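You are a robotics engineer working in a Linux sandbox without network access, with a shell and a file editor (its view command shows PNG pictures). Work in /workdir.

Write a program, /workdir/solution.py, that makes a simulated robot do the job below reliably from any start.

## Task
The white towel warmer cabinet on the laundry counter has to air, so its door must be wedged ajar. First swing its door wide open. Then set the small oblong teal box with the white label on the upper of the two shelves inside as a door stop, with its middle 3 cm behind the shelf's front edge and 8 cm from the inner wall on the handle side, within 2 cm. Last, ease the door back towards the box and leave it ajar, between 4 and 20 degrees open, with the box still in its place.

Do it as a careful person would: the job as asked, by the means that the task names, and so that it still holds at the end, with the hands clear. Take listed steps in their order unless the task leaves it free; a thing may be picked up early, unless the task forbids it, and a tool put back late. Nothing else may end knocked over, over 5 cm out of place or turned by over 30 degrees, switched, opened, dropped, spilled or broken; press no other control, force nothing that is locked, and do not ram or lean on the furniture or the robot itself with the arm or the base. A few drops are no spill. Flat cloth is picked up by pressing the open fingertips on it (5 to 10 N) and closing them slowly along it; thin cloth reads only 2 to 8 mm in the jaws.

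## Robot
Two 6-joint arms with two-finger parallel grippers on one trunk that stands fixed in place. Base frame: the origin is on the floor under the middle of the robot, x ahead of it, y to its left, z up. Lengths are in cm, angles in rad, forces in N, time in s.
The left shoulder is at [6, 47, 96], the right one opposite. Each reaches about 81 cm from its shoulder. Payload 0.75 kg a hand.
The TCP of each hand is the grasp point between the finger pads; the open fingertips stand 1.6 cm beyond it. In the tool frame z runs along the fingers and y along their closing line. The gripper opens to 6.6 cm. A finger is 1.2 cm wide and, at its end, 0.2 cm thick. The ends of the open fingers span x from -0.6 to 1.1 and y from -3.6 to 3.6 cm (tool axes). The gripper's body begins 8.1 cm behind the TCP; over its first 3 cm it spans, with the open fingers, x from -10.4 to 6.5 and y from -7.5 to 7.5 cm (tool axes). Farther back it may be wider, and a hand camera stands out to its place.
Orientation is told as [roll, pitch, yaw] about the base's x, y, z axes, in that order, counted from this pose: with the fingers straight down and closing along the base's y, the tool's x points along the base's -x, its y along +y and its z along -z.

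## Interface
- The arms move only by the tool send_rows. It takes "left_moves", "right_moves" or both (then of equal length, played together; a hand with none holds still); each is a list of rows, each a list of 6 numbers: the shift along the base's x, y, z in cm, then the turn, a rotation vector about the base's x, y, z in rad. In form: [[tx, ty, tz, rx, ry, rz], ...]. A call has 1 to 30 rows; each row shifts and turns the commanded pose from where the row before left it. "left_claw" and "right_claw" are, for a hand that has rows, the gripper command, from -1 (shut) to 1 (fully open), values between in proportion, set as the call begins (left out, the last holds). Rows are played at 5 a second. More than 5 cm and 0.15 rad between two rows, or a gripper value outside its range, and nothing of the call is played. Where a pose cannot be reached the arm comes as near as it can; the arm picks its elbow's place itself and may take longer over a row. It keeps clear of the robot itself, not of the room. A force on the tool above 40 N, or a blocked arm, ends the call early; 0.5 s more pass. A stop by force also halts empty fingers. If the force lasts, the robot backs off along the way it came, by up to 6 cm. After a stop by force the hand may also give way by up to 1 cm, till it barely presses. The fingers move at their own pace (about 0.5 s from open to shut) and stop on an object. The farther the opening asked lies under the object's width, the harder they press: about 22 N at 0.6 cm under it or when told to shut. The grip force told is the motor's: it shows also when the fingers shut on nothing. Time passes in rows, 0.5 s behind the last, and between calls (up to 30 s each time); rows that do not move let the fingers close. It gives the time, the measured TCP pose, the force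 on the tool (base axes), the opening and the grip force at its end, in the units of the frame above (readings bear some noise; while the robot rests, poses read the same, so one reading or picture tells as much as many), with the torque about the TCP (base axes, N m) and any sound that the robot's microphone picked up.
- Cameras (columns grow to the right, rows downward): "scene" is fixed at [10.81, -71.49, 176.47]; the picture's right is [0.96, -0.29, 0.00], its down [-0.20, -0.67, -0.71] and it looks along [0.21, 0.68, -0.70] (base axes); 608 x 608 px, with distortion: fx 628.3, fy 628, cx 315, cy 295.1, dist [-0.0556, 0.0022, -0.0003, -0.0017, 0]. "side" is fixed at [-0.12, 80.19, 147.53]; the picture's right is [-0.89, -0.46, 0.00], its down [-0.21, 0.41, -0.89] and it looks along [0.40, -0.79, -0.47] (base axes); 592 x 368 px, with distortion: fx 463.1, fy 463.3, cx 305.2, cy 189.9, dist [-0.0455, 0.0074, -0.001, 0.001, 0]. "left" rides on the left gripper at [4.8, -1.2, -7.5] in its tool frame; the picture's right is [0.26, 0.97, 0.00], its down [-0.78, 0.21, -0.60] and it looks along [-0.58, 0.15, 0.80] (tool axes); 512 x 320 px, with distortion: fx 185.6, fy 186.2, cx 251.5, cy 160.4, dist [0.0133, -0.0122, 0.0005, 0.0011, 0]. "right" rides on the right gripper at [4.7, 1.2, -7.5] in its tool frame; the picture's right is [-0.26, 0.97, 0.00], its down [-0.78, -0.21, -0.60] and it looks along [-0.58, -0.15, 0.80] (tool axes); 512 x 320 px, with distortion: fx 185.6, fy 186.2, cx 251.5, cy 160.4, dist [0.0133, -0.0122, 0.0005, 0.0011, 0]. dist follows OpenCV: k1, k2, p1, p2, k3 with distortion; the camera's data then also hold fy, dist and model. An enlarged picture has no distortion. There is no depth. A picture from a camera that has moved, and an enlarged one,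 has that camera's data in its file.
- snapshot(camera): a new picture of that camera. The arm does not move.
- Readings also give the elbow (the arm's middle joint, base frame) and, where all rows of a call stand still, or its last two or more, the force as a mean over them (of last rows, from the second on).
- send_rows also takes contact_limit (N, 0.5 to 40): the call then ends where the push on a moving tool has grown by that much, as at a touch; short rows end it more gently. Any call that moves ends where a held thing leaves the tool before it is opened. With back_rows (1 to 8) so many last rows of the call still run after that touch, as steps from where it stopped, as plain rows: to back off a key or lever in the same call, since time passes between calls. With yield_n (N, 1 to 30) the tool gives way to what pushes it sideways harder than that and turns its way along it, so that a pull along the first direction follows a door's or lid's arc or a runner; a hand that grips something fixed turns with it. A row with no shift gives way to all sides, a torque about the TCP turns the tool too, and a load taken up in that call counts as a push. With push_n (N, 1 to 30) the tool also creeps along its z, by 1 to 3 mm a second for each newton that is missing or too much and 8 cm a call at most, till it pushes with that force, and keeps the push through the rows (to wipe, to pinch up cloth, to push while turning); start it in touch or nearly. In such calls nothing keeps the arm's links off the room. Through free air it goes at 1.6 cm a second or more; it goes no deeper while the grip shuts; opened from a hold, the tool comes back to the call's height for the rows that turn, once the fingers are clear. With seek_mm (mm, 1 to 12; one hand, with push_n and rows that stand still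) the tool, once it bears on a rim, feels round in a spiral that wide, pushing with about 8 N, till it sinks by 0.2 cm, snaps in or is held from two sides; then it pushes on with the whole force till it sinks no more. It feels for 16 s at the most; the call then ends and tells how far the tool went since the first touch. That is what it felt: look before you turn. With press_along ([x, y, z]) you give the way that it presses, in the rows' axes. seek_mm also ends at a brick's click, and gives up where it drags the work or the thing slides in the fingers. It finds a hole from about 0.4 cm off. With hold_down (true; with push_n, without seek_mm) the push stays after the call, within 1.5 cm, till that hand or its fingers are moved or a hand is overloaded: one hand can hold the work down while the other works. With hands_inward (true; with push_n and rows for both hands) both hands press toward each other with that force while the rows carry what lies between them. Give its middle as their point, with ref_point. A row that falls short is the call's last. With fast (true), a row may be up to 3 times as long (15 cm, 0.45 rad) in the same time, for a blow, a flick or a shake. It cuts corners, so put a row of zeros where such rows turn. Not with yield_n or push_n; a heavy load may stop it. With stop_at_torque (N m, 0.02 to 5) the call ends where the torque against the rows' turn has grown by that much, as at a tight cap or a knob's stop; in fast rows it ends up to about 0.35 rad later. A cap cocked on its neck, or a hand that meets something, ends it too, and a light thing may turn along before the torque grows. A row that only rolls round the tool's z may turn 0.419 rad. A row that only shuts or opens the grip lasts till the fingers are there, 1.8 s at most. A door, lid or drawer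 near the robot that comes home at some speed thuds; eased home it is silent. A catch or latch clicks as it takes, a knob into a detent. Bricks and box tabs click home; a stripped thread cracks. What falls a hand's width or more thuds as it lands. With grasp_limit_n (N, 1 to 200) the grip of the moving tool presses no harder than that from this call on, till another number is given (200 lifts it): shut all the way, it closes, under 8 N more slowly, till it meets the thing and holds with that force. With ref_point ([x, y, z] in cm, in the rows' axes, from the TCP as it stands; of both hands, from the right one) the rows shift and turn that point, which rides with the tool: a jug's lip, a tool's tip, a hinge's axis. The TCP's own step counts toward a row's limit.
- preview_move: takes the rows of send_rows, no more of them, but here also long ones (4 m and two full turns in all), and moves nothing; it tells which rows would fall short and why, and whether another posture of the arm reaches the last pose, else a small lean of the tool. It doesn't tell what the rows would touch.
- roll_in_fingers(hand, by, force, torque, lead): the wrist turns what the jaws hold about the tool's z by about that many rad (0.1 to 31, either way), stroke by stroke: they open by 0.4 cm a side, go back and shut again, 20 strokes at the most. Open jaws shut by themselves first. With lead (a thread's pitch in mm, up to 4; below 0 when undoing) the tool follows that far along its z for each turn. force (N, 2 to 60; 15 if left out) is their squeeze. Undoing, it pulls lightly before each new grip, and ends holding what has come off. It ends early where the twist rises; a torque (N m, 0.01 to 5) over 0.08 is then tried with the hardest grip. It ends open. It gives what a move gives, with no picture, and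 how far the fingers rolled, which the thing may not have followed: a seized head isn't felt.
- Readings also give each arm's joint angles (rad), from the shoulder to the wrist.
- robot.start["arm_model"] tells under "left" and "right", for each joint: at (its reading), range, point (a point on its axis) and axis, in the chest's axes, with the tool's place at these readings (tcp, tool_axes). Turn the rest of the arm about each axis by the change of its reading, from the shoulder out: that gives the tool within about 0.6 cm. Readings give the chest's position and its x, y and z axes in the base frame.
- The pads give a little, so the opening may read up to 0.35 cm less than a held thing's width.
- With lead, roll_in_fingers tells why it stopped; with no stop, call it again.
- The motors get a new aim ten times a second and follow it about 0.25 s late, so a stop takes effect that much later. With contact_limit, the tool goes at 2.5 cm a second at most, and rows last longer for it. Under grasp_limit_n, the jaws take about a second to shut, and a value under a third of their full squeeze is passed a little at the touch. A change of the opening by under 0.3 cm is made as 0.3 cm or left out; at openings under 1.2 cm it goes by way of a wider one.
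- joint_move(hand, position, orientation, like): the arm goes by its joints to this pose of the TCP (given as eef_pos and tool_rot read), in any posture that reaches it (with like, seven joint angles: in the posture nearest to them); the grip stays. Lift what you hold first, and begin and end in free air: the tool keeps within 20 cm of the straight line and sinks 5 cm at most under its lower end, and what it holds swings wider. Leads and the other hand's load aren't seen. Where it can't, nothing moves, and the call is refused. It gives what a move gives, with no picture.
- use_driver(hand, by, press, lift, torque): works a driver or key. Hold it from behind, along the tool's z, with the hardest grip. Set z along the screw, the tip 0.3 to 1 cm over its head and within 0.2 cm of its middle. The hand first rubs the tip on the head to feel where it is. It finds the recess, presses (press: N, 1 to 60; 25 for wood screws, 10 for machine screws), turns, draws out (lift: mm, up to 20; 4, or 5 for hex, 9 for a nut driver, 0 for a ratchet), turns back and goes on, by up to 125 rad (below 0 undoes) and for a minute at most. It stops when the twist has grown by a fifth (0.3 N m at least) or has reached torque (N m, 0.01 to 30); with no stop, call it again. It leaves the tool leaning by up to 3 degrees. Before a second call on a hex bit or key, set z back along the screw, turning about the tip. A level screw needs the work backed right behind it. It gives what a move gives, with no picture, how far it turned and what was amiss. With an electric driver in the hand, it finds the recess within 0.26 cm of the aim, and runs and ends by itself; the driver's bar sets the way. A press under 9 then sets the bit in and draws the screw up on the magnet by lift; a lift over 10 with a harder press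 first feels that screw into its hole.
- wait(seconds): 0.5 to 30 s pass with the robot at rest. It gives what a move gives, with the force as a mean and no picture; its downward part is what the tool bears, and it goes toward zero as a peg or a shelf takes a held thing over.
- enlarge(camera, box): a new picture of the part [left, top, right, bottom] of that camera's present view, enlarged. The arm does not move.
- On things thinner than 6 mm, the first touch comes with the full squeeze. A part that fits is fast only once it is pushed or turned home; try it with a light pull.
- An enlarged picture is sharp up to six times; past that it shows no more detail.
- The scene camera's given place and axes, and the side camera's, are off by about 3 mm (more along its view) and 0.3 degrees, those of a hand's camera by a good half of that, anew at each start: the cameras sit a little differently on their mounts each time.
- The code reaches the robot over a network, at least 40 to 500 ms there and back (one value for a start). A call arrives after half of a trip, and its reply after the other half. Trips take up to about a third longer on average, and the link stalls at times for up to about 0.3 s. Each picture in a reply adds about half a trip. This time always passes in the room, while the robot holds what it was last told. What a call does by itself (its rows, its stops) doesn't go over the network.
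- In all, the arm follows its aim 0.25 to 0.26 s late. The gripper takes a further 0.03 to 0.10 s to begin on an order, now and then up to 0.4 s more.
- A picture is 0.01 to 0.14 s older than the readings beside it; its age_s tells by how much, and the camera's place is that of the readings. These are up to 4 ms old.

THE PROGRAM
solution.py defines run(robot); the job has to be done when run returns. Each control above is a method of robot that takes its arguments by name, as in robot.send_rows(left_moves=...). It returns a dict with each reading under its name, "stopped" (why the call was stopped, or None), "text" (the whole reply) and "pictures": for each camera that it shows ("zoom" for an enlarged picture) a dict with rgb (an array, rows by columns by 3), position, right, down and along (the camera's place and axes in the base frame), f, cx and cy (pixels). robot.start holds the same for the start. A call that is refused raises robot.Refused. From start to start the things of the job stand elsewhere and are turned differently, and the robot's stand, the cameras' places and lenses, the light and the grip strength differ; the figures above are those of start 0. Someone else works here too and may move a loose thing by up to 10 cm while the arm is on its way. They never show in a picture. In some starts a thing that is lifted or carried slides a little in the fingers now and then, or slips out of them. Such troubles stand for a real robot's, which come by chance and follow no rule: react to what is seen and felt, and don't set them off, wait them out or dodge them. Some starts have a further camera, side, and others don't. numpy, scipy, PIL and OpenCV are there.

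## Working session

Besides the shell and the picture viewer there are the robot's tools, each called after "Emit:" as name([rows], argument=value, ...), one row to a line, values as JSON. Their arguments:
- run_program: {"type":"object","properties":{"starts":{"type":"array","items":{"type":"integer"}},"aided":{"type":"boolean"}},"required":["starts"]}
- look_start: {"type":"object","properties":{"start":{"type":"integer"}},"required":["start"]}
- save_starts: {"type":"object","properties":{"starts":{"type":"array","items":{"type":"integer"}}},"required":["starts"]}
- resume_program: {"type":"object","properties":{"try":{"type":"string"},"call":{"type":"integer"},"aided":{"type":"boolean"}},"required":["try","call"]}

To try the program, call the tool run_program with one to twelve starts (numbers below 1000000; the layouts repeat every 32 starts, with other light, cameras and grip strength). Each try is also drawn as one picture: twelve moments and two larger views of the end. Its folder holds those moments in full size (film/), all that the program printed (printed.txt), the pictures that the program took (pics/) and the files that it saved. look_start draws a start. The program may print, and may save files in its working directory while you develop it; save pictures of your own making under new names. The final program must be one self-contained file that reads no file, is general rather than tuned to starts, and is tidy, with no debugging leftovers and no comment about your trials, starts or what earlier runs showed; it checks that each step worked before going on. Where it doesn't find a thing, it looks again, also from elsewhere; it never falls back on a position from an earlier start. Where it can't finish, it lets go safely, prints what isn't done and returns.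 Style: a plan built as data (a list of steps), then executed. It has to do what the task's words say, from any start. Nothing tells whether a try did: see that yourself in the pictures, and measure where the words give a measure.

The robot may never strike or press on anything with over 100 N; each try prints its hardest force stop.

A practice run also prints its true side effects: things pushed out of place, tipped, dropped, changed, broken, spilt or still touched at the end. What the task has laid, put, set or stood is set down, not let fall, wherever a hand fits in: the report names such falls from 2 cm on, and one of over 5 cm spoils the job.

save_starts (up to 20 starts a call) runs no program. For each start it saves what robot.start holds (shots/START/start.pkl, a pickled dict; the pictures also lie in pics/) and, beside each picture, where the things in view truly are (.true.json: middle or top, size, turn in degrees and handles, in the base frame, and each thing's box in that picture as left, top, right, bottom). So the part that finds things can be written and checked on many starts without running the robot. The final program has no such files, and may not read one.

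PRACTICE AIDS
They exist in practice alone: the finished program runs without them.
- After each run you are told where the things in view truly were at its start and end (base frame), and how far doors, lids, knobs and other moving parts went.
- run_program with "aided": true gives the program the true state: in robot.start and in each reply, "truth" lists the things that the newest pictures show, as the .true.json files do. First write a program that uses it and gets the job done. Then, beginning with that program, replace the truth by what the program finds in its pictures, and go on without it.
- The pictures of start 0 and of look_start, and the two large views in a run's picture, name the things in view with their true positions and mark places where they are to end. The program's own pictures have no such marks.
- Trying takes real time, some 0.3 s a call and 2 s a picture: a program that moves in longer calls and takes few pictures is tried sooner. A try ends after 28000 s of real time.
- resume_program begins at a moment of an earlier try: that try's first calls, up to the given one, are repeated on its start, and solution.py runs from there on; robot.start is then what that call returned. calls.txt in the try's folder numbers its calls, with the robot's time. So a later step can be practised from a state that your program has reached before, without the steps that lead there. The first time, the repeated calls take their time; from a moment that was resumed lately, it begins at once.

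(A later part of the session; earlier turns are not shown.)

```bash
cd /workdir && sed -n 560,1080p lib.py
```

```text
# ---------------------------------------------------------------- seeing

EDGE_BINS, SCALES = 8, (1.2, 1.7, 2.5, 4, 6, 9, 14)
EDGE, PLAIN, BUSY, RED, DARK, TEAL, WHITE = -1, *range(EDGE_BINS, EDGE_BINS + 6)

# Levels of evidence, and the least lead of the door's best angle over all others.
SEEN, CLEAR, SURE = 25, 35, 70
DOOR_LEAD = 12

# Corners (x, y from the pad, z) of two convex pieces that cover a finger in its own camera.
FINGER_HULLS = ([(x, y, 1.7) for x in (-0.6, 1.1) for y in (-0.05, 0.3)] + [
    (x, y, -4.3) for x, y in ((-2.6, -0.05), (2.2, -0.05), (2.2, 2.6), (-2.6, 2.6))],
    [(x, y, z) for x in (-2.6, 2.6) for y in (-0.05, 4.2) for z in (-3.4, -6.0)])


def blur(image, sigma):
    return cv2.GaussianBlur(image, (0, 0), sigma)


def ramp(values, low, high):
    return np.clip((values - low) / (high - low), 0, 1)


class View:
    """A picture with maps of its cues; what the robot hides in it counts for nothing."""

    def __init__(self, picture):
        self.picture = picture
        self.frame = pose(picture["position"], np.transpose([picture[k] for k in ("right", "down", "along")]))
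        self.size = np.array(picture["rgb"].shape[1::-1])
        self.hidden = np.zeros(picture["rgb"].shape[:2], np.uint8)
        self.rgb = blur(picture["rgb"].astype(np.float32), 0.9)
        self.blurred = {}

    def pixels(self, points):
        """Pixels of points in the camera's axes, and which of them lie in the picture."""
        p = self.picture
        depth = np.maximum(points[..., 2], 0.1)
        x, y = points[..., 0] / depth, points[..., 1] / depth
        k1, k2, p1, p2, k3 = p.get("dist", np.zeros(5))
        r2 = np.minimum(x * x + y * y, 3.0)
        gain = 1 + r2 * (k1 + r2 * (k2 + r2 * k3))
        u = (x * gain + 2 * p1 * x * y + p2 * (r2 + 2 * x * x)) * p["f"] + p["cx"]
        v = (y * gain + 2 * p2 * x * y + p1 * (r2 + 2 * y * y)) * p.get("fy", p["f"]) + p["cy"]
        inside = (points[..., 2] > 0.5) & (u > 1) & (v > 1) & (u < self.size[0] - 2) & (v < self.size[1] - 2)
        return np.stack([u, v], -1), inside

    def project(self, points):
        return self.pixels(apply(inv(self.frame), points))

    def read(self, image, points):
        """The image's values at the points; 0 for those outside it."""
        uv, inside = self.project(points)
        u, v = np.where(inside[:, None], uv.round(), 0).astype(int).T
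        return inside * image[..., v, u]

    def hide_balls(self, middles, radii):
        seen = apply(inv(self.frame), middles)
        for (u, v), depth, radius in zip(self.pixels(seen)[0], seen[:, 2], radii):
            if depth > radius + 2 and max(abs(u), abs(v)) < 3000:
                cv2.circle(self.hidden, (int(u), int(v)), int((radius + 0.7) * self.picture["f"] / depth), 1, -1)

    def hide_fingers(self, tool, opening):
        for side, corners in itertools.product((-1, 1), FINGER_HULLS):
            points = (np.array(corners) + (0, opening / 2, 0)) * (1, side, 1)
            outline = self.project(apply(tool, points))[0].clip(-5000, 5000).astype(np.int32)
            cv2.fillConvexPoly(self.hidden, cv2.convexHull(outline), 1)
        near = cv2.dilate(self.hidden, np.ones((25, 25), np.uint8))
        black = (self.rgb.max(2) < 0.4 * np.percentile(self.rgb.max(2), 90)) & (self.teal() < 0.3)
        self.hidden = cv2.dilate(near & black.astype(np.uint8), np.ones((7, 7), np.uint8))

    def teal(self):
        red, green, blue = np.moveaxis(self.rgb, 2, 0)
        return ramp((np.minimum(green, 1.15 * blue) - red) / (green + 25), -0.02, 0.14)

    @cached_property
    def cues(self):
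        """Maps of the edges, one for each direction, and of the kinds of surface."""
        logs = np.log(self.rgb + 70)
        colour = np.dstack([logs.mean(2), 2 * (logs[..., 0] - logs[..., 1]), 1.7 * (logs[..., 1] - logs[..., 2])])
        gx, gy = (cv2.Sobel(blur(colour, 0.6), cv2.CV_32F, *d) / 8 for d in ((1, 0), (0, 1)))
        along, across = (gx * gx - gy * gy).sum(2), 2 * (gx * gy).sum(2)
        strength, normal = np.sqrt(np.hypot(along, across)), np.arctan2(across, along) / 2
        rows, columns = np.indices(strength.shape, np.float32)
        crest = np.all([strength >= cv2.remap(strength, columns + s * np.cos(normal), rows + s * np.sin(normal),
                                              cv2.INTER_LINEAR) for s in (-1, 1)], 0)
        grain = 1.6 * np.percentile(strength, 30)
        edge = crest * (0.7 * ramp(strength, grain, grain + 0.009) + 0.3 * ramp(strength, grain, 0.05))
        cues = [edge * ramp(np.cos(2 * normal - 2 * np.pi * b / EDGE_BINS), 0.4, 0.92) for b in range(EDGE_BINS)]
        red, green, blue = np.moveaxis(self.rgb, 2, 0)
        bright = self.rgb.mean(2) / np.percentile(self.rgb.mean(2), 90)
        detail = np.abs(logs.mean(2) - cv2.medianBlur(logs.mean(2), 5)) + 1.5 * strength
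        bluish = blur(np.log((blue + 8) / np.sqrt((red + 8) * (green + 8))), 1.0)
        white = ramp(bluish - np.percentile(bluish[bright > 0.6], 30), 0.03, 0.1) * ramp(bright, 0.35, 0.6)
        cues += [ramp(bright, 0.35, 0.6) - 1 - ramp(blur(edge, 1.5), 0, 0.2), ramp(blur(detail, 1.0), 0.015, 0.07),
                 ramp(red / (np.maximum(green, blue) + 10), 1.5, 2.0) * ramp(blue / (green + 5), 0.55, 0.75),
                 1 - ramp(bright, 0.4, 0.75), self.teal(), white * (1 - self.teal())]
        usual = [0] * EDGE_BINS + [-0.4, 0.2, 0.1, 0.5, 0.4, 0.45]
        return [((cue - u) * (self.hidden == 0)).astype(np.float32) for cue, u in zip(cues, usual)]

    def maps(self, scale):
        """All cues blurred to a scale in pixels, one under the other."""
        scale = min(SCALES, key=lambda s: abs(np.log(s / scale)))
        if scale not in self.blurred:
            lines = [np.minimum(blur(c, scale) * scale * 2.5, 1) for c in self.cues[:EDGE_BINS]]
            lines = [m - 0.8 * cv2.blur(m, (int(6 * scale) + 15,) * 2) for m in lines]
            self.blurred[scale] = np.vstack(lines + [blur(c, 0.8 * scale) for c in self.cues[EDGE_BINS:]])
        return self.blurred[scale]

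    def tint(self, points):
        """How teal or red the picture is round each of the points."""
        maps = self.maps(6).reshape(-1, *self.hidden.shape)
        return self.read(np.maximum(maps[TEAL] + 0.3, maps[RED]), points).clip(0)

    def traced(self, frame, marks):
        """The share of the edge marks, as far as the picture could show them, that lies on edges."""
        points, onward = apply(frame, marks[:, :3]), apply(frame, marks[:, :3] + marks[:, 3:6])
        lengths = np.linalg.norm(self.project(onward)[0] - self.project(points)[0], axis=1)
        lengths *= self.read(self.hidden == 0, points)
        edges = self.maps(1.7).reshape(-1, *self.hidden.shape)[:EDGE_BINS].max(0)
        return lengths @ (self.read(edges, points) > 0.25) / max(lengths.sum(), 60)

    def evidence(self, frames, marks, middle, scale):
        """How well the marks fit at each of the frames, which all lie near the frame middle."""
        if not len(marks):
            return np.zeros(len(frames))
        points, ways, cues, weights = marks[:, :3], marks[:, 3:6], marks[:, 6], marks[:, 7]
        places = self.project(apply(middle, points))[0]
        way = self.project(apply(middle, points + ways))[0] - places
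        bins = np.round(np.arctan2(way[:, 0], -way[:, 1]) / np.pi * EDGE_BINS) % EDGE_BINS
        edges = cues == EDGE
        weights = weights.copy()
        weights[edges] /= crowding(places[edges], way[edges], max(scale, 1))
        uv, inside = self.pixels(apply((inv(self.frame) @ frames).astype(np.float32), points).astype(np.float32))
        uv[..., 1] += np.where(edges, bins, cues) * self.size[1]
        uv[~inside] = -10
        return cv2.remap(self.maps(scale), uv.astype(np.float32), None, cv2.INTER_LINEAR) @ weights


def crowding(places, ways, scale):
    """For each edge mark, how many such marks lie on the same stretch of a line in the picture."""
    places, ways = (np.ascontiguousarray(a, np.float32).view(np.complex64) for a in (places, ways))
    lengths = np.abs(ways) + 1e-6
    off = (places.T - places) * np.conj(ways) / lengths
    near = (1 - np.abs(off.real) / np.maximum(lengths, 2)).clip(0) * (1 - np.abs(off.imag) / (2.5 * scale)).clip(0)
    return near.sum(1)


def dots(points, cue, weight, way=(0, 0, 0)):
    """Marks: rows of a point, the step to the next on an edge, the cue expected there and a weight."""
    points = np.reshape(points, (-1, 3))
    count = len(points)
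    return np.column_stack([points, np.broadcast_to(way, points.shape), np.full(count, cue), np.full(count, weight)])


def stroke(a, b, cue=EDGE, weight=1.0, pitch=1.5):
    a, b = np.array(a, float), np.array(b, float)
    count = max(int(np.linalg.norm(b - a) / pitch), 1)
    return dots(a + np.outer((np.arange(count) + 0.5) / count, b - a), cue, weight, (b - a) / count)


def patch(low, high, eye, weights, pitch=4.0):
    """Marks over a flat rectangle for each cue in weights; a slanting view counts for less."""
    points = options(*(np.linspace(a, b, int((b - a) / pitch) + 1 + (b > a)) for a, b in zip(low, high))).T
    sight = points - eye
    slant = np.abs(sight[:, np.argmin(np.subtract(high, low))]) / np.linalg.norm(sight, axis=1)
    return np.vstack([dots(points, cue, weight * slant) for cue, weight in weights.items()])


def outline(corners, rounding, eye, crease=0.3, pitch=1.5):
    """Edge marks of a block with rounded edges as it is seen from the eye."""
    inner = np.array(corners, float) + [[rounding], [-rounding]]
    marks = [np.zeros((0, 8))]
    for axis, sides in itertools.product(range(3), itertools.product((0, 1), repeat=2)):
        others = [a for a in range(3) if a != axis]
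        ends, outward = inner.copy(), np.zeros((2, 3))
        ends[:, others] = inner[sides, others]
        outward[(0, 1), others] = 2 * np.array(sides) - 1
        facing = outward @ (eye - ends[0]) > rounding
        if facing.all() and crease:
            marks.append(stroke(*(ends + 0.7 * rounding * outward.sum(0)), weight=crease, pitch=pitch))
        elif facing.any() and not facing.all():
            rim = np.cross(eye - ends[0], np.eye(3)[axis])
            rim *= np.sign(rim @ outward[~facing][0]) / np.linalg.norm(rim)
            marks.append(stroke(*(ends + rounding * rim), pitch=pitch))
    return np.vstack(marks)


def unshaded(marks, eye, blocks, shrink=0.35):
    """The marks that none of the blocks hides from the eye; all in the marks' frame."""
    keep = np.ones(len(marks), bool)
    for frame, corners in blocks:
        start, end = apply(inv(frame), eye), apply(inv(frame), marks[:, :3])
        limits = np.array(corners, float) + [[shrink], [-shrink]]
        shares = (limits[:, None] - start) / (end - start + 1e-9)
        keep &= np.maximum(shares.min(0).max(1), 0) >= np.minimum(shares.max(0).min(1), 1)
    return marks[keep]


def cabinet_blocks(angle):
    return [(np.eye(4), c) for c in (BODY, PLINTH, WALLS[0])] + [(door_frame(np.eye(4), angle), DOOR)]


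def body_marks(eye, angle):
    """What the cabinet's body shows to an eye in its frame."""
    front = BODY[0][0]
    marks = [outline(BODY, 0.8, eye), outline(PLINTH, 0.4, eye) * ([1] * 7 + [0.7]),
             patch((1.2, -36.2, 83.7), (1.2, -35.4, 85.1), eye, {RED: 3.0}, 0.7),
             patch((5, BODY[0][1], 89), (28, BODY[0][1], 113), eye, {PLAIN: 0.7, WHITE: 1.2}),
             patch((5, -40, BODY[1][2]), (28, -2, BODY[1][2]), eye, {WHITE: 0.6}),
             patch((-16, -54, COUNTER_Z), (24, 0, COUNTER_Z), eye, {WHITE: -0.6}, 5),
             patch((front, -35, 92), (front, -7, 109), eye, {DARK: 1.2})]
    for (y0, z0), (y1, z1) in (MOUTH, RIM):
        marks += [stroke((front, y0 + 1, z), (front, y1 - 1, z)) for z in (z0, z1)]
        marks += [stroke((front, y, z0 + 1), (front, y, z1 - 1)) for y in (y0, y1)]
    marks += [stroke((SHELF_FRONT, -38, z), (SHELF_FRONT, -3.6, z), weight=0.7) for z in (SHELF_Z, SHELF_Z - 1.2)]
    marks = np.vstack(marks)
    blocks = cabinet_blocks(angle)
    inner = (marks[:, 0] == SHELF_FRONT) & (eye[0] < 0)
    return np.vstack([unshaded(marks[~inner], eye, blocks), unshaded(marks[inner], eye, blocks[1:])])


def door_marks(eye, angle):
    """What the door shows, in the door's frame, to an eye in the cabinet's frame."""
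    back = inv(door_frame(np.eye(4), angle))
    eye = apply(back, eye)
    sweep = np.linspace(0, np.pi, 21)
    bow = np.stack([HANDLE[0] * np.sin(sweep) ** 0.55, 0 * sweep + HANDLE[1], HANDLE[2] + 5 * np.cos(sweep)], 1)
    rosettes = [(-0.2, HANDLE[1] + 0.7 * np.cos(a), HANDLE[2] + z + 0.7 * np.sin(a))
                for z in (-5, 5) for a in np.arange(6) * np.pi / 3]
    marks = [outline(DOOR, 0.8, eye), dots(np.nan_to_num(bow), BUSY, 1.3), dots(rosettes, BUSY, 1.0),
             stroke((0, -17.5, 111.1), (0, -11, 111.1), BUSY, 1.0, 1.0),
             patch((0, -33, 89), (0, -2, 108), eye, {PLAIN: 1.0, WHITE: 1.2}),
             patch((DOOR[1][0], -40, 89), (DOOR[1][0], -2, 113), eye, {PLAIN: 0.7, WHITE: 0.9})]
    marks += [stroke((0, HANDLE[1] + y, 92), (0, HANDLE[1] + y, 110), PLAIN, 0.4) for y in (-2.2, 2.6)]
    return unshaded(np.vstack(marks), eye, [(back @ frame, corners) for frame, corners in cabinet_blocks(angle)])


def climb(judge, start, spread, scales, rng, count=300):
    """The parameters near start with the most evidence, sought from coarse scales to fine ones.

    judge(parameters, middle, scale) gives the evidence; spread is how far each may be off.
    """
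    start, spread = np.array(start, float), np.array(spread, float)
    middle, cloud = start, np.diag(spread ** 2) * 1.5
    for scale in scales:
        for _ in range(4):
            tries = np.vstack([middle, rng.multivariate_normal(middle, cloud, count)])
            cost = (((tries - start) / np.maximum(spread, 1e-9)) ** 2).sum(1)
            merit = judge(tries, middle, scale) - 0.7 * cost
            best = tries[np.argsort(-merit)[:count // 10]]
            cloud = 0.25 * cloud + 0.9 * (best - middle).T @ (best - middle) / len(best)
            middle = best.mean(0)
    return middle, float(judge(middle[None], middle, scales[-1])[0])


def cabinet_evidence(view, frames, angles, middle, angle, scale):
    eye = apply(inv(middle), view.frame[:3, 3])
    return (view.evidence(frames, body_marks(eye, angle), middle, scale)
            + view.evidence(door_frame(frames, angles), door_marks(eye, angle), door_frame(middle, angle), scale))


def on_floor(parameters):
    """Frames from rows of x, y, z and yaw."""
    return pose(parameters[..., :3], rot(2, parameters[..., 3]))


def cabinet_judge(views):
    """Gives the evidence for places of the shut cabinet; those that face the robot have a head start."""
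    def judge(tries, middle, scale):
        return (sum(cabinet_evidence(view, on_floor(tries), 0.0, on_floor(middle), 0.0, scale) for view in views)
                - np.minimum((tries[:, 3] / (2.5 * DEG)) ** 2, 30))

    return judge


def seek_cabinet(views, rng):
    """The likeliest places of the shut cabinet, each as its x, y, z and yaw."""
    judge, found = cabinet_judge(views), []
    cell = options(np.arange(-9, 10, 1.5), np.arange(-9, 10, 1.5), [0], np.array([-4, 0, 4]) * DEG).T
    for middle in options((52, 71), np.arange(-30, 70, 19), [0], np.arange(-24, 25, 12) * DEG).T:
        merit = judge(middle + cell, middle, 4)
        found.append((merit.max(), middle + cell[merit.argmax()]))
    return [climb(judge, seed, (2, 2, 0, 3 * DEG), (2.5, 1.7), rng, 120)[0]
            for _, seed in sorted(found, key=lambda f: -f[0])[:5]]


def fit_cabinet(views, hand_view, tool, place, rng):
    """The place near the given one that suits the fixed views and a hand's, which lies a little off its reading."""
    doubt = np.repeat([0.6, 2.5 * DEG], 3)

    def judge(tries, middle, scale):
        frames, frame = (tool @ inv(moved(tool, p[..., 4:])) @ on_floor(p) for p in (tries, middle))
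        return (cabinet_judge(views)(tries, middle, scale) + cabinet_evidence(hand_view, frames, 0.0, frame, 0.0, scale)
                - ((tries[:, 4:] / doubt) ** 2).sum(1))

    best, merit = max((climb(judge, np.r_[place, np.zeros(6)], np.r_[3, 3, 0, 2 * DEG, 1.5 * doubt], scales, rng)
                       for scales in ((9, 6, 4, 2.5, 1.7), (4, 2.5, 1.7, 1.7))), key=lambda fit: fit[1])
    return best[:4], merit


def search_cabinet(views, hands, rng):
    """The shut cabinet's place, its evidence and its lead over any other place; hands are (view, tool)."""
    places = []
    for place in seek_cabinet(views, rng) + seek_cabinet(views + [view for view, _ in hands], rng):
        if all(np.linalg.norm(place[:2] - known[:2]) > 3 for known in places):
            places.append(place)
    fits = [fit_cabinet(views, *hand, place, rng) for place in places for hand in hands]
    best, merit = max(fits, key=lambda fit: fit[1])
    rival = max([m for p, m in fits if np.linalg.norm(p[:2] - best[:2]) > 5], default=0.0)
    return best, merit, merit - rival


def fit_tool(view, tool, cabinet, angle, doubt, rng):
    """The tool's true pose as the cabinet in its camera shows it, and the evidence for that."""
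    def judge(tries, middle, scale):
        return cabinet_evidence(view, tool @ inv(moved(tool, tries)) @ cabinet, tries[:, 6],
                                tool @ inv(moved(tool, middle)) @ cabinet, middle[6], scale)

    spread = [doubt] * 3 + [3 * DEG * doubt] * 3 + [0.7 * DEG * (angle > DEG)]
    best, merit = max((climb(judge, np.r_[np.zeros(6), angle], spread, scales, rng)
                       for scales in ((9, 6, 4, 2.5, 1.7), (6, 4, 2.5, 1.7), (4, 2.5, 1.7))), key=lambda fit: fit[1])
    return moved(tool, best), merit


def fit_door(views, cabinet, expected):
    """The door's angle, and by how much its evidence stands out; the expected angle has a head start."""
    def evidence(angles):
        return np.array([sum(cabinet_evidence(view, cabinet[None], a, cabinet, a, 1.7)[0] for view in views)
                         - min(((a - expected) / (3 * DEG)) ** 2, 14) for a in angles])

    angles = np.arange(0, 106, 1.5) * DEG
    merit = evidence(angles)
    near = (angles[merit.argmax()] + np.arange(-1, 1.1, 0.5) * DEG).clip(0)
    fine = evidence(near)
    angle = near[fine.argmax()]
    return angle, fine.max() - merit[np.abs(angles - angle) > 8 * DEG].max()


def box_marks(eye, plain=False):
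    """What the box shows to an eye in its frame, whichever side is up; with plain, the end in view has no label."""
    half = BOX_SIZE / 2
    edges = outline((0.04 - half, half - 0.04), 0.15, eye, 0.6, 0.45)
    rim = edges[edges[:, 7] == 1]
    outward = np.cross(rim[:, 3:6], rim[:, :3] - eye)
    outward *= (np.sign((outward * rim[:, :3]).sum(1)) / np.linalg.norm(outward, axis=1))[:, None]
    marks = [edges, dots(rim[:, :3] + 0.6 * outward, TEAL, -0.6)]
    for axis in np.flatnonzero(np.abs(eye) > half):
        low, high = 0.5 - half, half - 0.5
        low[axis] = high[axis] = np.sign(eye[axis]) * half[axis]
        if axis or plain:
            marks.append(patch(low, high, eye, {TEAL: 1.0}, 0.9))
        else:
            corners = [(low[0], y, z) for y, z in ((-2.3, -2.3), (2.3, -2.3), (2.3, 2.3), (-2.3, 2.3))]
            marks += [stroke(corners[k - 1], corners[k], RED, 0.8, 0.45) for k in range(4)]
    return np.vstack(marks)


def shown_box_marks(view, box, blocks):
    """The box's marks that none of the blocks hides from the view."""
    back = inv(box)
    eye = apply(back, view.frame[:3, 3])
    return unshaded(box_marks(eye), eye, [(back @ frame, corners) for frame, corners in blocks])


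def box_evidence(views, frames, middle, scale, blocks):
    """The evidence for the box at each of the frames, at a scale in cm; blocks are what may hide it."""
    total = 0
    for view in views:
        pixels = scale * view.picture["f"] / np.linalg.norm(view.frame[:3, 3] - middle[:3, 3])
        total = total + view.evidence(frames, shown_box_marks(view, middle, blocks), middle, pixels)
    return total


def fit_box(views, box, spread, blocks, rng, scales=(0.8, 0.5, 0.3, 0.15, 0.08), count=300):
    """The box's pose near the given one, and the evidence for it."""
    def judge(tries, middle, scale):
        return box_evidence(views, moved(box, tries), moved(box, middle), scale, blocks)

    best, merit = climb(judge, np.zeros(6), spread, scales, rng, count)
    return moved(box, best), merit


def sight_box(view, box, doubt, blocks, rng):
    """The box's pose if the view shows it near the given one, whose turn is in doubt by an angle; else None."""
    box, merit = fit_box([view], box, (1, 1, 0.5, doubt, doubt, 2.5 * doubt), blocks, rng)
    marks = shown_box_marks(view, box, blocks)
    rim = marks[(marks[:, 6] == EDGE) & (marks[:, 7] == 1)]
    return box if merit > SEEN and view.traced(box, rim) > 0.66 else None


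def learn_marks(view, box):
    """The lines that the view shows on the box's faces, as marks in its frame."""
    eye, half, points = apply(inv(box), view.frame[:3, 3]), BOX_SIZE / 2, []
    for axis in np.flatnonzero(np.abs(eye) > half):
        spans = [np.arange(-h - 0.1, h + 0.1, 0.04) for h in half]
        spans[axis] = [np.sign(eye[axis]) * half[axis]]
        points.append(options(*spans).T)
    points = np.vstack(points)
    edges = view.read(np.array(view.cues[:EDGE_BINS]), apply(box, points))
    clear = np.flatnonzero(edges.max(0) > 0.7)
    clear = clear[::len(clear) // 400 + 1]
    return dots(points[clear], edges.argmax(0)[clear], 100 / max(len(clear), 1))


def fit_grasp(view, marks, grasp, slide, swing, rng):
    """The grasp, after a slide or a swing of up to so much between the pads, and the evidence for it.

    The view's frame is given in the tool's.
    """
    def judge(tries, middle, scale):
        return view.evidence(moved(inv(grasp), tries), marks, moved(inv(grasp), middle), scale)

    steps = np.arange(-slide, slide, 0.12)
    shifts, seeds = options(steps, [0], steps, [0], [0], [0]).T, [np.zeros(6)]
    for angle in np.linspace(-swing, swing, 9):
        tries = shifts + (0, 0, 0, 0, angle, 0)
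        seeds.append(tries[judge(tries, seeds[0], 4).argmax()])
    fits = [climb(judge, seed, (0.3, 0.08, 0.3, 0, swing / 10, 0), (4, 2.5, 1.7), rng, 120) for seed in seeds]
    best, merit = max(fits, key=lambda fit: fit[1] - np.abs(fit[0]) @ (0.5, 0, 0.5, 0, 20, 0))
    return squared(inv(moved(inv(grasp), best))), merit


def label_evidence(view, box, blocks):
    """How well the view suits a label on the box's -x end with its red stripe along +z, and a teal other end."""
    back, heights = inv(box), np.arange(-2.7, 2.8, 0.2)
    eye = apply(back, view.frame[:3, 3])
    end = np.sign(eye[0]) * BOX_SIZE[0] / 2
    face = dots(options([end], np.arange(-1.8, 2, 0.6), heights).T, RED, 1.0)
    free = unshaded(face, eye, [(back @ frame, corners) for frame, corners in blocks])
    shown = view.read(view.hidden == 0, apply(box, free[:, :3])).sum() / len(face)
    pixels = BOX_SIZE[1] * view.picture["f"] * (abs(eye[0]) - abs(end)) / np.sum((eye - (end, 0, 0)) ** 2)
    redness = np.log((view.rgb[..., 0] + 20) / (view.rgb[..., 1] + 20)) * (view.hidden == 0)
    rows = np.median(view.read(redness, apply(box, face[:, :3])).reshape(-1, len(heights)), 0)
    label = ramp(np.median(rows), -0.12, -0.02)
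    stripe = ramp(rows[heights > 1.4].max() - np.median(rows), 0, 0.5)
    return ramp(pixels, 4, 20) * ramp(shown, 0.5, 0.8) * (label * (1 + stripe) if end < 0 else 1 - label)


def turn_by_label(views, box, expected, blocks):
    """Of the frames that suit the box's shape, the one that its label shows; else the one nearest the expected."""
    return max(box @ BOX_TURNS, key=lambda frame: sum(label_evidence(view, frame, blocks) for view in views)
               + 0.1 * np.sum(frame[:3, :3] * expected[:3, :3]) + 0.03 * (frame[2, 2] - frame[2, 0]))


def search_box(views, cabinet, blocks, rng):
    """The best of the poses in which the box may rest on the counter or inside the cabinet."""
    floors = [((-25, 14), (-86, 3), COUNTER_Z), ((4, 16), (-38, -3), SHELF_Z), ((4, 16), (-38, -3), MOUTH[0][1])]
    places = apply(cabinet, np.vstack([options(np.arange(*us), np.arange(*vs), [z]).T for us, vs, z in floors]))
    tint = sum(view.tint(places + (0, 0, 3)) for view in views)
    rests = [pose((0, 0, BOX_SIZE[2] / 2), rot(2, yaw)) for yaw in np.arange(0, 180, 20) * DEG]
    rests += [pose((0, 0, BOX_SIZE[0] / 2), aim(yaw, 0)) for yaw in np.arange(0, 90, 30) * DEG]
    cell = options(*[np.arange(-3.5, 4, 0.7)] * 2, [0], [0], [0], [0]).T
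    found = []
    while tint.max() > 0.05 and len(found) < 8 * len(rests):
        seed = places[tint.argmax()]
        tint[np.linalg.norm(places - seed, axis=1) < 5] = 0
        for rest in shifted(np.array(rests), seed):
            merit = box_evidence(views, moved(rest, cell), rest, 0.5, blocks)
            found.append((merit.max(), moved(rest, cell[merit.argmax()])))
    fits = [fit_box(views, box, (1, 1, 0.3, DEG, DEG, 10 * DEG), blocks, rng, (0.4, 0.2, 0.1), 120)
            for _, box in sorted(found, key=lambda f: -f[0])[:6]]
    return max(fits, key=lambda fit: fit[1], default=(None, 0.0))


# ---------------------------------------------------------------- moving the arms

class Rig:
    """The robot's controls in terms of true tool poses, with the newest readings."""

    def __init__(self, robot):
        self.robot, self.reading = robot, robot.start
        self.arms = {hand: Arm(hand, robot.start) for hand in HANDS}
        self.trims = {camera: np.eye(4) for camera in robot.start["pictures"] if camera not in HANDS}
        self.rng = np.random.default_rng(0)
        self.stopped = False

    def joints(self, hand):
        return self.arms[hand].joints(self.reading)

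    def tool(self, hand):
        return self.arms[hand].links(self.joints(hand))[2]

    def opening(self, hand):
        return self.reading[hand + "_grip_width"]

    def view(self, camera):
        """A new picture, with its camera put where it has been found to be."""
        view = View(self.robot.snapshot(camera=camera)["pictures"][camera])
        if camera in HANDS:
            roll, pitch, yaw = self.reading[camera + "_tool_rot"]
            read = pose(self.reading[camera + "_eef_pos"], rot(2, yaw) @ rot(1, pitch) @ rot(0, roll) @ rot(1, np.pi))
            view.frame = self.tool(camera) @ inv(read) @ view.frame
            view.hide_fingers(self.tool(camera), self.opening(camera))
        else:
            view.frame = self.trims[camera] @ view.frame
        for hand in set(HANDS) - {camera}:
            middles, radii = self.arms[hand].balls(self.joints(hand), self.opening(hand))
            view.hide_balls(middles[0], radii)
        return view

    def fixed_views(self):
        return [self.view(camera) for camera in self.trims]

    def send(self, hand, rows, **settings):
        """Plays the rows; tells whether they ran without a stop."""
        self.reading = self.robot.send_rows(**{hand + "_moves": rows.tolist()}, **settings)
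        self.stopped = bool(self.reading["stopped"])
        return not self.stopped

    def grip(self, hand, opening):
        """Opens or shuts the fingers; gives the opening that they reach."""
        if abs(self.opening(hand) - opening) > 0.15:
            self.send(hand, np.zeros((6, 6)), **{hand + "_claw": 2 * opening / JAW_OPEN - 1})
        return self.opening(hand)

    def follow(self, hand, tools, step):
        """Moves through the poses by step cm a row; tells whether the hand got to the last."""
        arm = self.arms[hand]
```

```bash
cd /workdir && sed -n 1080,1570p lib.py
```

```text
        arm = self.arms[hand]
        way = np.vstack([line(a, b, 5)[1:] for a, b in zip([self.tool(hand), *tools], tools)])
        postures = np.vstack([self.joints(hand), arm.solve(way)[0]])
        reads = arm.links(postures - arm.offsets)[2]
        moves = change(reads[:-1], reads[1:])
        shifts, turns = np.linalg.norm(moves.reshape(-1, 2, 3), axis=2).T
        swings = np.abs(wrap(np.diff(postures, axis=0))).max(1)
        costs = np.max([shifts / step, turns / (0.04 * step), swings / 0.16], 0) + 1e-6
        along = np.r_[0, np.cumsum(costs)]
        marks = np.linspace(0, along[-1], int(along[-1]) + 2)
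        parts = np.minimum(np.searchsorted(along, marks, "right"), len(costs)) - 1
        aims = np.array([moved(reads[i], moves[i] * (at - along[i]) / costs[i]) for i, at in zip(parts, marks)])
        for part in np.array_split(np.arange(1, len(aims)), len(aims) // 20 + 1):
            if not self.send(hand, change(aims[part - 1], aims[part])):
                return False
            if apart(arm.links(self.joints(hand) - arm.offsets)[2], aims[part[-1]]) > 3.0:
                return False
        return True

    def draw_back(self, hand, distance):
        """Backs the hand away along its fingers, taking the move up again after a stop."""
        target = backed(self.tool(hand), distance)
        return any(self.follow(hand, [target], 1.0) for _ in range(3))

    def settle(self, hand, target, within=0.3, rounds=4):
        """Takes out what the soft joints have left between the hand and the pose."""
        for _ in range(rounds):
            if apart(self.tool(hand), target) < within or not self.follow(hand, [target], 1.0):
                break
        return apart(self.tool(hand), target) < 1.2

    def route(self, hand, target, blocks, care):
        """Tool poses from here to the target, or None. Care, from 0 to 1, widens the margins on the way."""
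        arm, opening = self.arms[hand], self.opening(hand)
        ends = np.array([self.joints(hand), arm.solve(target)[0]])
        radii = arm.balls(ends, opening)[1]
        wanted = np.r_[care * np.array([0.9, 0.4, 0.08]), np.full_like(radii, 0.35 + 0.15 * care)]

        def margins(q):
            """The bends of elbow and wrist, the room in the joints, and each ball's gap in tens of cm."""
            return np.column_stack([q[:, 2], q[:, 4], arm.room(q), arm.gaps(q, opening, blocks) / 10])

        at_ends = margins(ends)

        def slack(q):
            far = np.maximum(np.linalg.norm(q[:, None] - ends, axis=-1, keepdims=True) - 0.1, 0)
            return (margins(q) - np.minimum((at_ends - 0.04 + 0.4 * far).min(1), wanted)).min(1)

        way = line(self.tool(hand), target, 40)
        postures = arm.solve(way)[0]
        if np.abs(np.diff(np.vstack([ends[0], postures]), axis=0)).max() < 0.25 and slack(postures).min() >= 0:
            return way
        corners = find_route(*ends, slack, self.rng)
        if corners is None:
            return None
        return arm.links(np.vstack([np.linspace(a, b, int(np.abs(b - a).max() / 0.03) + 2)[1:]
                                    for a, b in itertools.pairwise(corners)]))[2]

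    def travel(self, hand, target, blocks, step=2.5):
        """Moves through free air, round the blocks and the other arm; tells whether the hand got there."""
        blocks = blocks + self.arms[OTHER[hand]].blocks(self.joints(OTHER[hand]))
        for _ in range(4):
            ways = (self.route(hand, target, blocks, care) for care in (1, 0.5, 0))
            way = next((way for way in ways if way is not None), None)
            if way is None:
                break
            if self.follow(hand, way, step):
                return True
            if self.stopped:
                break
        return False
# ---------------------------------------------------------------- the steps

class Job:
    """What is known of the things, and the steps. Each step tells whether it was seen to work."""

    def __init__(self, robot):
        self.rig = Rig(robot)
        self.arms, self.rng = self.rig.arms, self.rig.rng
        self.cabinet, self.angle = None, 0.0
        self.box, self.rests = None, None
        self.hand, self.grasp, self.marks = None, None, None
        self.tolerance = 1.2

    def blocks(self, counter=CLUTTER):
        """What the arms keep clear of; unless told otherwise, also of what may lie on the counter."""
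        return room_blocks(self.cabinet, (BODY, counter)) + door_blocks(self.cabinet, self.angle)

    def screens(self):
        """What may hide the box from a camera."""
        return room_blocks(self.cabinet, (*CASING, SILL)) + door_blocks(self.cabinet, self.angle)[:1]

    def look(self, hand):
        """A view from the hand. The cabinet in it tells where the hand truly is."""
        arm, tool, view = self.arms[hand], self.rig.tool(hand), self.rig.view(hand)
        seen, merit = fit_tool(view, tool, self.cabinet, self.angle, 0.55 if arm.sightings else 1.1, self.rng)
        if merit > 50:
            arm.calibrate(self.rig.joints(hand), seen, min(merit / 100, 1.2))
            view.frame = self.rig.tool(hand) @ inv(tool) @ view.frame
        return view

    def look_at_door(self, expected, *hand_views):
        """Sees how far the door is open; tells whether the pictures show it plainly."""
        self.angle, lead = fit_door([*self.rig.fixed_views(), *hand_views], self.cabinet, expected)
        return lead > DOOR_LEAD

    def get_clear(self, hand, keep_off, distance):
        """Folds the arm away if it is nearer than the distance to the blocks in keep_off."""
        arm, q, other = self.arms[hand], self.rig.joints(hand), OTHER[hand]
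        if arm.gaps(q, JAW_OPEN, keep_off, False).min() > distance:
            return True
        blocks = self.blocks() + self.arms[other].blocks(self.rig.joints(other))
        return self.rig.travel(hand, plan_rest(arm, q, blocks, keep_off), self.blocks())

    def make_way(self, hand, tools, goal=None):
        """Gets the other arm clear of these poses of the hand, and of the door's sweep to a goal."""
        arm = self.arms[hand]
        busy = [block for q in arm.solve(np.array(tools))[0] for block in arm.blocks(q)]
        if goal is not None:
            busy += [block for a in np.linspace(self.angle, goal, 14) for block in door_blocks(self.cabinet, a)]
        return self.get_clear(OTHER[hand], busy, 5)

    def find_cabinet(self):
        """Finds the cabinet and trims the fixed cameras to it; else draws the hands in for a new look."""
        views = self.rig.fixed_views()
        place, merit, lead = search_cabinet(views, [(self.rig.view(h), self.rig.tool(h)) for h in HANDS], self.rng)
        if merit < SURE + CLEAR or lead < SEEN:
            for hand, arm in self.arms.items():
                self.rig.follow(hand, [arm.links(self.rig.joints(hand) + (0, -0.15, 0.1, 0, 0, 0))[2]], 1.5)
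            return False
        self.cabinet = on_floor(place)
        for camera, view in zip(self.rig.trims, views):
            own = climb(cabinet_judge([view]), place, (0.7, 0.7, 0.5, 0.7 * DEG), (1.7, 1.2), self.rng)[0]
            self.rig.trims[camera] = self.cabinet @ inv(on_floor(own))
        return True

    def take_handle(self, hand, target):
        """Comes up to the handle, looking on the way, and grips it."""
        rig = self.rig
        rig.grip(hand, JAW_OPEN)
        stations = np.array([backed(target, d) for d in (18, 12, 7)])
        stations = stations[rate(self.arms[hand], stations, JAW_OPEN, self.blocks())[0] > 0]
        if not len(stations) or not rig.travel(hand, stations[0], self.blocks()):
            return False
        for station in [*stations[1:], backed(target, 3.5)]:
            self.look(hand)
            if not rig.follow(hand, [station], 1.5):
                return False
        return (rig.follow(hand, [target], 1.0) and rig.settle(hand, target)
                and 0.4 < rig.grip(hand, 0.0) < 1.8)

    def pull_door(self, limit):
        """Pulls the door by its handle towards an angle, as far as one grasp allows."""
        rig, start = self.rig, self.angle
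        angles = np.linspace(start, limit, int((limit - start) / (5 * DEG)) + 2)
        plans = plan_pull(self.arms, self.cabinet, angles, room_blocks(self.cabinet, (BODY, CLUTTER)))
        reach = max(range(1, len(angles)), key=lambda k: min(plans[k][0], GOOD - 0.2) + 0.4 * angles[k])
        margin, hand, grasp = plans[reach]
        way = door_frame(self.cabinet, angles[:reach + 1]) @ grasp
        if margin < SAFE or not self.make_way(hand, [backed(way[0], 15), *way[::3]], angles[reach]):
            return
        expected = start
        if self.take_handle(hand, way[0]):
            grasp = inv(door_frame(self.cabinet, start)) @ rig.tool(hand)
            handle = inv(grasp) @ np.r_[HANDLE, 1]
            for end, step in ((min(start + 8 * DEG, angles[reach]), 0.5), (angles[reach], 1.2)):
                grasp = inv(door_frame(self.cabinet, expected)) @ rig.tool(hand)
                went = rig.follow(hand, door_frame(self.cabinet, np.linspace(expected, end, 9)[1:]) @ grasp, step)
                x, y = (inv(self.cabinet) @ rig.tool(hand) @ handle)[:2]
                expected = wrap(np.arctan2(HANDLE[1], HANDLE[0]) - np.arctan2(y, x))
                if not went or rig.opening(hand) < 0.4:
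                    break
        rig.grip(hand, JAW_OPEN)
        if box_distance(rig.tool(hand)[:3, 3], *door_blocks(self.cabinet, expected)[1]) < 4:
            rig.draw_back(hand, 7)
        self.look_at_door(expected)

    def push_door(self, goal):
        """Pushes the door with the shut fingers towards an angle, as far as one hand reaches."""
        rig, start, opening_it = self.rig, self.angle, goal > self.angle
        margin, hand, style, end = plan_push(self.arms, self.cabinet, start, goal,
                                             room_blocks(self.cabinet, (BODY, CLUTTER)))
        onward = 1 if opening_it else -1

        def way(*angles):
            return [push_poses(self.arms[hand], self.cabinet, a, style[None], opening_it)[0] for a in angles]

        waiting, felt = start - onward * LEAD_IN, end - onward * 3 * DEG
        if margin < SAFE / 2 or not self.make_way(hand, way(*np.linspace(waiting, end, 6)), end):
            return
        rig.grip(hand, 0.0)
        if not rig.travel(hand, *way(waiting), self.blocks()):
            self.look_at_door(start)
            return
        went = rig.follow(hand, way(*np.linspace(waiting, felt, 20)[1:]), 0.9)
        sweep = np.linspace(waiting, end + onward * LEAD_IN, 120)
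        felt = sweep[np.argmin([apart(rig.tool(hand), tool) for tool in way(*sweep)])]
        self.look_at_door(max(felt, start) if opening_it else min(felt, start))
        rest = np.clip(onward * (end - self.angle), 0, 5 * DEG) * onward
        if went and end == goal and rig.follow(hand, way(*np.linspace(felt, felt + rest, 4)[1:]), 0.6):
            felt, self.angle = felt + rest, self.angle + rest
        rig.follow(hand, shifted(way(*np.linspace(felt, felt - onward * LEAD_IN, 4)[1:]), (0, 0, 1.5)), 1.2)
        self.look_at_door(self.angle)

    def unlatch(self):
        """Opens the door far enough for a hand to get behind it."""
        if self.angle < 30 * DEG:
            self.pull_door(60 * DEG)
        return self.angle > 22 * DEG

    def is_wide(self):
        return self.angle > WIDE - 4 * DEG

    def swing_wide(self):
        if not self.is_wide():
            self.push_door(WIDE)
        return self.is_wide()

    def look_from(self, lookout):
        """A hand's view from a lookout, or None if no hand gets there."""
        margin, hand, tool = plan_look(self.arms, self.cabinet, lookout, self.blocks())
        if margin < 0 or not self.make_way(hand, [tool]) or not self.rig.travel(hand, tool, self.blocks()):
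            return None
        self.rig.grip(hand, JAW_OPEN)
        return self.look(hand)

    def check_open(self):
        """Looks in from close by, which also shows where the hand truly is in front of the shelf."""
        view = self.look_from(SHELF_LOOKOUT)
        return view is not None and self.look_at_door(self.angle, view) and self.is_wide()

    def find_box(self):
        """Looks with the fixed cameras, then with a hand from one place after another."""
        for lookout in [None] + BOX_LOOKOUTS:
            views = [self.look_from(lookout)] if lookout else []
            if None not in views:
                views += self.rig.fixed_views()
                self.angle = fit_door(views, self.cabinet, self.angle)[0]
                box, merit = search_box(views, self.cabinet, self.screens(), self.rng)
                if merit > SURE:
                    stayed = self.box is not None and np.linalg.norm((box - self.box)[:3, 3]) < 3
                    views, expected = ([], self.box) if stayed else (views, self.cabinet)
                    self.box = turn_by_label(views, box, expected, self.screens())
                    return True
        return False

    def track_box(self, view, doubt):
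        """Looks whether the box lies about where and which way up it was thought to, and notes how it does."""
        box = sight_box(view, self.box, doubt * DEG, self.screens(), self.rng)
        if box is None:
            return False
        self.box = turn_by_label([view], box, box, self.screens())
        return np.allclose(self.box, box)

    def come_round_box(self, hand, grasp):
        """Brings the open fingers round the box, looking before each move."""
        rig = self.rig
        entry = next((d for d in np.arange(3, 9, 0.25)
                      if box_distance(apply(grasp, (0.25, 0, 1.6 - d)), np.eye(4), BOX) > 1.5), 9)
        for distance, doubt in ((entry + 3, 2), (entry, 1), (entry, 0.4), (entry, 0.4), (entry, 0.4)):
            if not self.track_box(self.look(hand), doubt):
                return False
            off = change(grasp, inv(self.box) @ backed(rig.tool(hand), -entry))
            if (np.abs(off) < np.repeat([1.2, 4 * DEG], 3)).all() and abs(off[:3] @ grasp[:3, 1]) < 0.25:
                break
            if not rig.follow(hand, [backed(self.box @ grasp, distance)], 1.0):
                return False
        return all(rig.follow(hand, [backed(self.box @ grasp, distance)], 0.6) for distance in (entry / 2, 0))

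    def view_of_load(self):
        """A view from the hand that holds the box, placed in the tool's frame."""
        view = self.rig.view(self.hand)
        view.frame = inv(self.rig.tool(self.hand)) @ view.frame
        return view

    def hold(self, hand, grasp):
        """Notes which hand has the box, if any, and how."""
        self.hand, self.grasp = hand, grasp
        for arm in self.arms.values():
            arm.load = [(*apply(inv(grasp), (x, 0, 0)), 3.6) for x in (-3, 0, 3)] if arm.hand == hand else []

    def feels_box(self):
        """Whether a hand still has the box between its fingers."""
        if self.hand and abs(self.rig.opening(self.hand) - BOX_SIZE[1]) > 0.9:
            self.hold(None, None)
        return self.hand is not None

    def check_grasp(self):
        """Whether the box is felt and seen in the hand; notes how it lies there. A slide has to show clearly."""
        if not self.feels_box():
            return False
        grasp, merit = fit_grasp(self.view_of_load(), self.marks, self.grasp, 4.0, 40 * DEG, self.rng)
        seen = merit > (SEEN if apart(grasp, self.grasp) < 1.0 else CLEAR)
        if seen:
            self.hold(self.hand, grasp)
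        return seen

    def held_well(self):
        """Whether the pads lie on the box's sides rather than on their edges."""
        return box_distance(self.grasp[:3, 3], np.eye(4), BOX) < -1.1

    def pick_box(self):
        """Grips the box and lifts it; draws back if it isn't where it was seen."""
        rig = self.rig
        (margin, hand, grasp), self.rests = plan_pick(self.arms, self.cabinet, self.angle, self.box)
        stations = np.array([backed(self.box @ grasp, d) for d in (14, 11, 9)])
        blocks = self.blocks(COUNTER) + [(self.box, BOX)]
        if margin < SAFE / 2 or not self.make_way(hand, [stations[0], self.box @ grasp]):
            return False
        rig.grip(hand, JAW_OPEN)
        station = stations[np.argmax(np.minimum(rate(self.arms[hand], stations, JAW_OPEN, blocks)[0], 2))]
        if not rig.travel(hand, station, blocks):
            return False
        if self.come_round_box(hand, grasp) and abs(rig.grip(hand, 0.0) - BOX_SIZE[1]) < 0.6:
            return self.lift_box(hand)
        rig.grip(hand, JAW_OPEN)
        rig.follow(hand, [station], 1.2)
        return False

    def lift_box(self, hand):
        """Learns how the gripped box's label looks and lifts it; puts it back if it then hangs by its edge."""
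        tool = self.rig.tool(hand)
        self.hold(hand, squared(inv(self.box) @ tool))
        view = self.view_of_load()
        eye = apply(self.grasp, view.frame[:3, 3])
        plain = eye[0] > 0
        self.marks = box_marks(eye, plain)
        self.hold(hand, fit_grasp(view, self.marks, self.grasp, 1.5, DEG, self.rng)[0])
        if not plain:
            self.marks = learn_marks(view, inv(self.grasp))
        self.rig.follow(hand, [shifted(tool, shift) for shift in way_out(self.cabinet, self.box)], 1.0)
        seen = self.check_grasp()
        if seen and self.held_well():
            return True
        if seen:
            self.set_down(self.box[None])
        self.put_away()
        return False

    def set_down(self, boxes):
        """Sets the held box down in the best of the poses, lets go and draws the hand back."""
        rig, hand, planned = self.rig, self.hand, self.grasp
        (margin,), (box,) = plan_set_down(self.arms[hand], self.cabinet, self.angle, planned[None], boxes)
        *near, far = way_out(self.cabinet, box)
        outside = shifted(box, far) @ planned

        def still_fit():
            return self.check_grasp() and (apart(planned, self.grasp) < 1.0 or self.held_well() and rate_handling(
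                self.arms[hand], self.cabinet, self.angle, box, self.grasp[None])[0] > 0)

        def reach(shift):
            target = shifted(box, shift) @ self.grasp
            went = rig.follow(hand, [target], 1.0) or apart(rig.tool(hand), target) < 1.5
            return went and still_fit() and (rig.settle(hand, shifted(box, shift) @ self.grasp, 0.5)
                                             or apart(rig.tool(hand), box @ self.grasp) < 1.2)

        if not (margin > SAFE / 2 and self.make_way(hand, [box @ planned, outside])
                and rig.travel(hand, outside, self.blocks(COUNTER), 2.0) and rig.settle(hand, outside, 0.6)
                and still_fit() and rig.settle(hand, shifted(box, far) @ self.grasp, 0.8)):
            return False
        if not all(reach(shift) for shift in [*near, (0, 0, 0.9)]):
            rig.follow(hand, [shifted(rig.tool(hand), (0, 0, 1.5)), outside], 1.0)
            return False
        rig.settle(hand, shifted(box, (0, 0, -0.3)) @ self.grasp, 0.45, 2)
        self.let_go()
        return True

    def let_go(self):
        hand, self.box = self.hand, self.rig.tool(self.hand) @ inv(self.grasp)
        self.hold(None, None)
        self.rig.grip(hand, JAW_OPEN)
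        self.rig.draw_back(hand, 9)

    def put_away(self):
        """Frees the hand of the box without letting it fall: on the counter by sight, or else by feel."""
        def height():
            return self.rig.tool(self.hand)[2, 3] - COUNTER_Z

        if self.check_grasp():
            self.set_down(self.rests)
        if self.feels_box() and height() > 15:
            box = plan_set_down(self.arms[self.hand], self.cabinet, self.angle, self.grasp[None], self.rests)[1][0]
            self.rig.travel(self.hand, shifted(box @ self.grasp, (0, 0, 11)), self.blocks(COUNTER), 2.0)
        if self.feels_box():
            rows = np.tile([0, 0, -1.0, 0, 0, 0], (int(np.clip(height() - 1, 1, 30)), 1))
            self.rig.send(self.hand, rows, contact_limit=20)
            self.let_go()

    def place_box(self):
        """Sets the box on the shelf; if this grasp won't do for that, puts it down for a new one."""
        placed = self.set_down(resting_poses(self.cabinet, [BOX_GOAL]))
        self.put_away()
        return placed

    def keep_open(self):
        return self.unlatch() and self.swing_wide()

    def box_in_place(self, view, doubt, tolerance):
        """Whether the view shows the box at its goal, top up and with its label sticking out towards the door."""
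        if view is None or not self.track_box(view, doubt):
            return False
        seen = inv(self.cabinet) @ self.box
        off = seen[:3, 3] - BOX_GOAL
        return np.linalg.norm(off[:2]) < tolerance and abs(off[2]) < tolerance and np.diag(seen).min() > 0.85

    def check_box(self):
        """Measures the box's place; once it has been set anew, more of what the task allows will do."""
        placed = self.box_in_place(self.look_from(SHELF_LOOKOUT), 2, self.tolerance)
        self.tolerance = 1.6
        return placed

    def is_ajar(self):
        return abs(self.angle - AJAR) < 5 * DEG

    def ease_door(self):
        """Pushes the door back gently, or pulls it if it has gone too far."""
        self.look_at_door(self.angle)
        for _ in range(2):
            if self.is_ajar():
                break
            move = self.push_door if self.angle > AJAR else self.pull_door
            move(AJAR)
        return self.is_ajar()

    def check_gap(self):
        """Looks in past the door's edge: the door has to be ajar and the box still in its place."""
        view = self.look_from(GAP_LOOKOUT)
        return (view is not None and self.look_at_door(self.angle, view) and self.is_ajar()
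                and self.box_in_place(view, 0.3, 2.0))

    def clear_hands(self):
        """Takes the hands away from the cabinet and looks at the door once more."""
        for hand in HANDS:
            if not self.get_clear(hand, [(self.cabinet, BODY)] + door_blocks(self.cabinet, self.angle), 10):
                return False
        self.look_at_door(self.angle)
        return self.is_ajar()

    def give_up(self):
        """Lays down what is held and takes the hands away."""
        self.put_away()
        if self.cabinet is not None:
            self.clear_hands()


# ---------------------------------------------------------------- the plan

# A step that fails sends the plan back to the step whose act is named under back, until its tries are spent.
Step = namedtuple("Step", "name act tries back")

PLAN = [
    Step("find the cabinet", Job.find_cabinet, 3, Job.find_cabinet),
    Step("pull the door open by its handle", Job.unlatch, 4, Job.unlatch),
    Step("swing the door wide open", Job.swing_wide, 5, Job.unlatch),
    Step("look into the open cabinet", Job.check_open, 4, Job.unlatch),
    Step("find the box", Job.find_box, 2, Job.find_box),
    Step("pick up the box", Job.pick_box, 12, Job.find_box),
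    Step("set the box on the upper shelf", Job.place_box, 10, Job.find_box),
    Step("have the door wide open", Job.keep_open, 4, Job.keep_open),
    Step("check the box's place", Job.check_box, 4, Job.find_box),
    Step("ease the door back until it is ajar", Job.ease_door, 3, Job.ease_door),
    Step("check the door and the box through the gap", Job.check_gap, 2, Job.keep_open),
    Step("clear the hands", Job.clear_hands, 3, Job.ease_door),
]


def attempt(robot, act, job):
    """Whether the act worked; one that breaks off at a refused call or a failed calculation has not."""
    try:
        return bool(act(job))
    except (robot.Refused, ValueError) as error:
        print("broke off:", error)
        return False


def run(robot):
    job, acts = Job(robot), [step.act for step in PLAN]
    index, failures = 0, [0] * len(PLAN)
    while index < len(PLAN):
        step = PLAN[index]
        worked = attempt(robot, step.act, job)
        print("done:" if worked else "did not work:", step.name)
        failures[index] += not worked
        if failures[index] == step.tries:
            attempt(robot, Job.give_up, job)
            print("NOT DONE:", "; ".join(step.name for step in PLAN[index:]))
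            return
        index = index + 1 if worked else acts.index(step.back)
```

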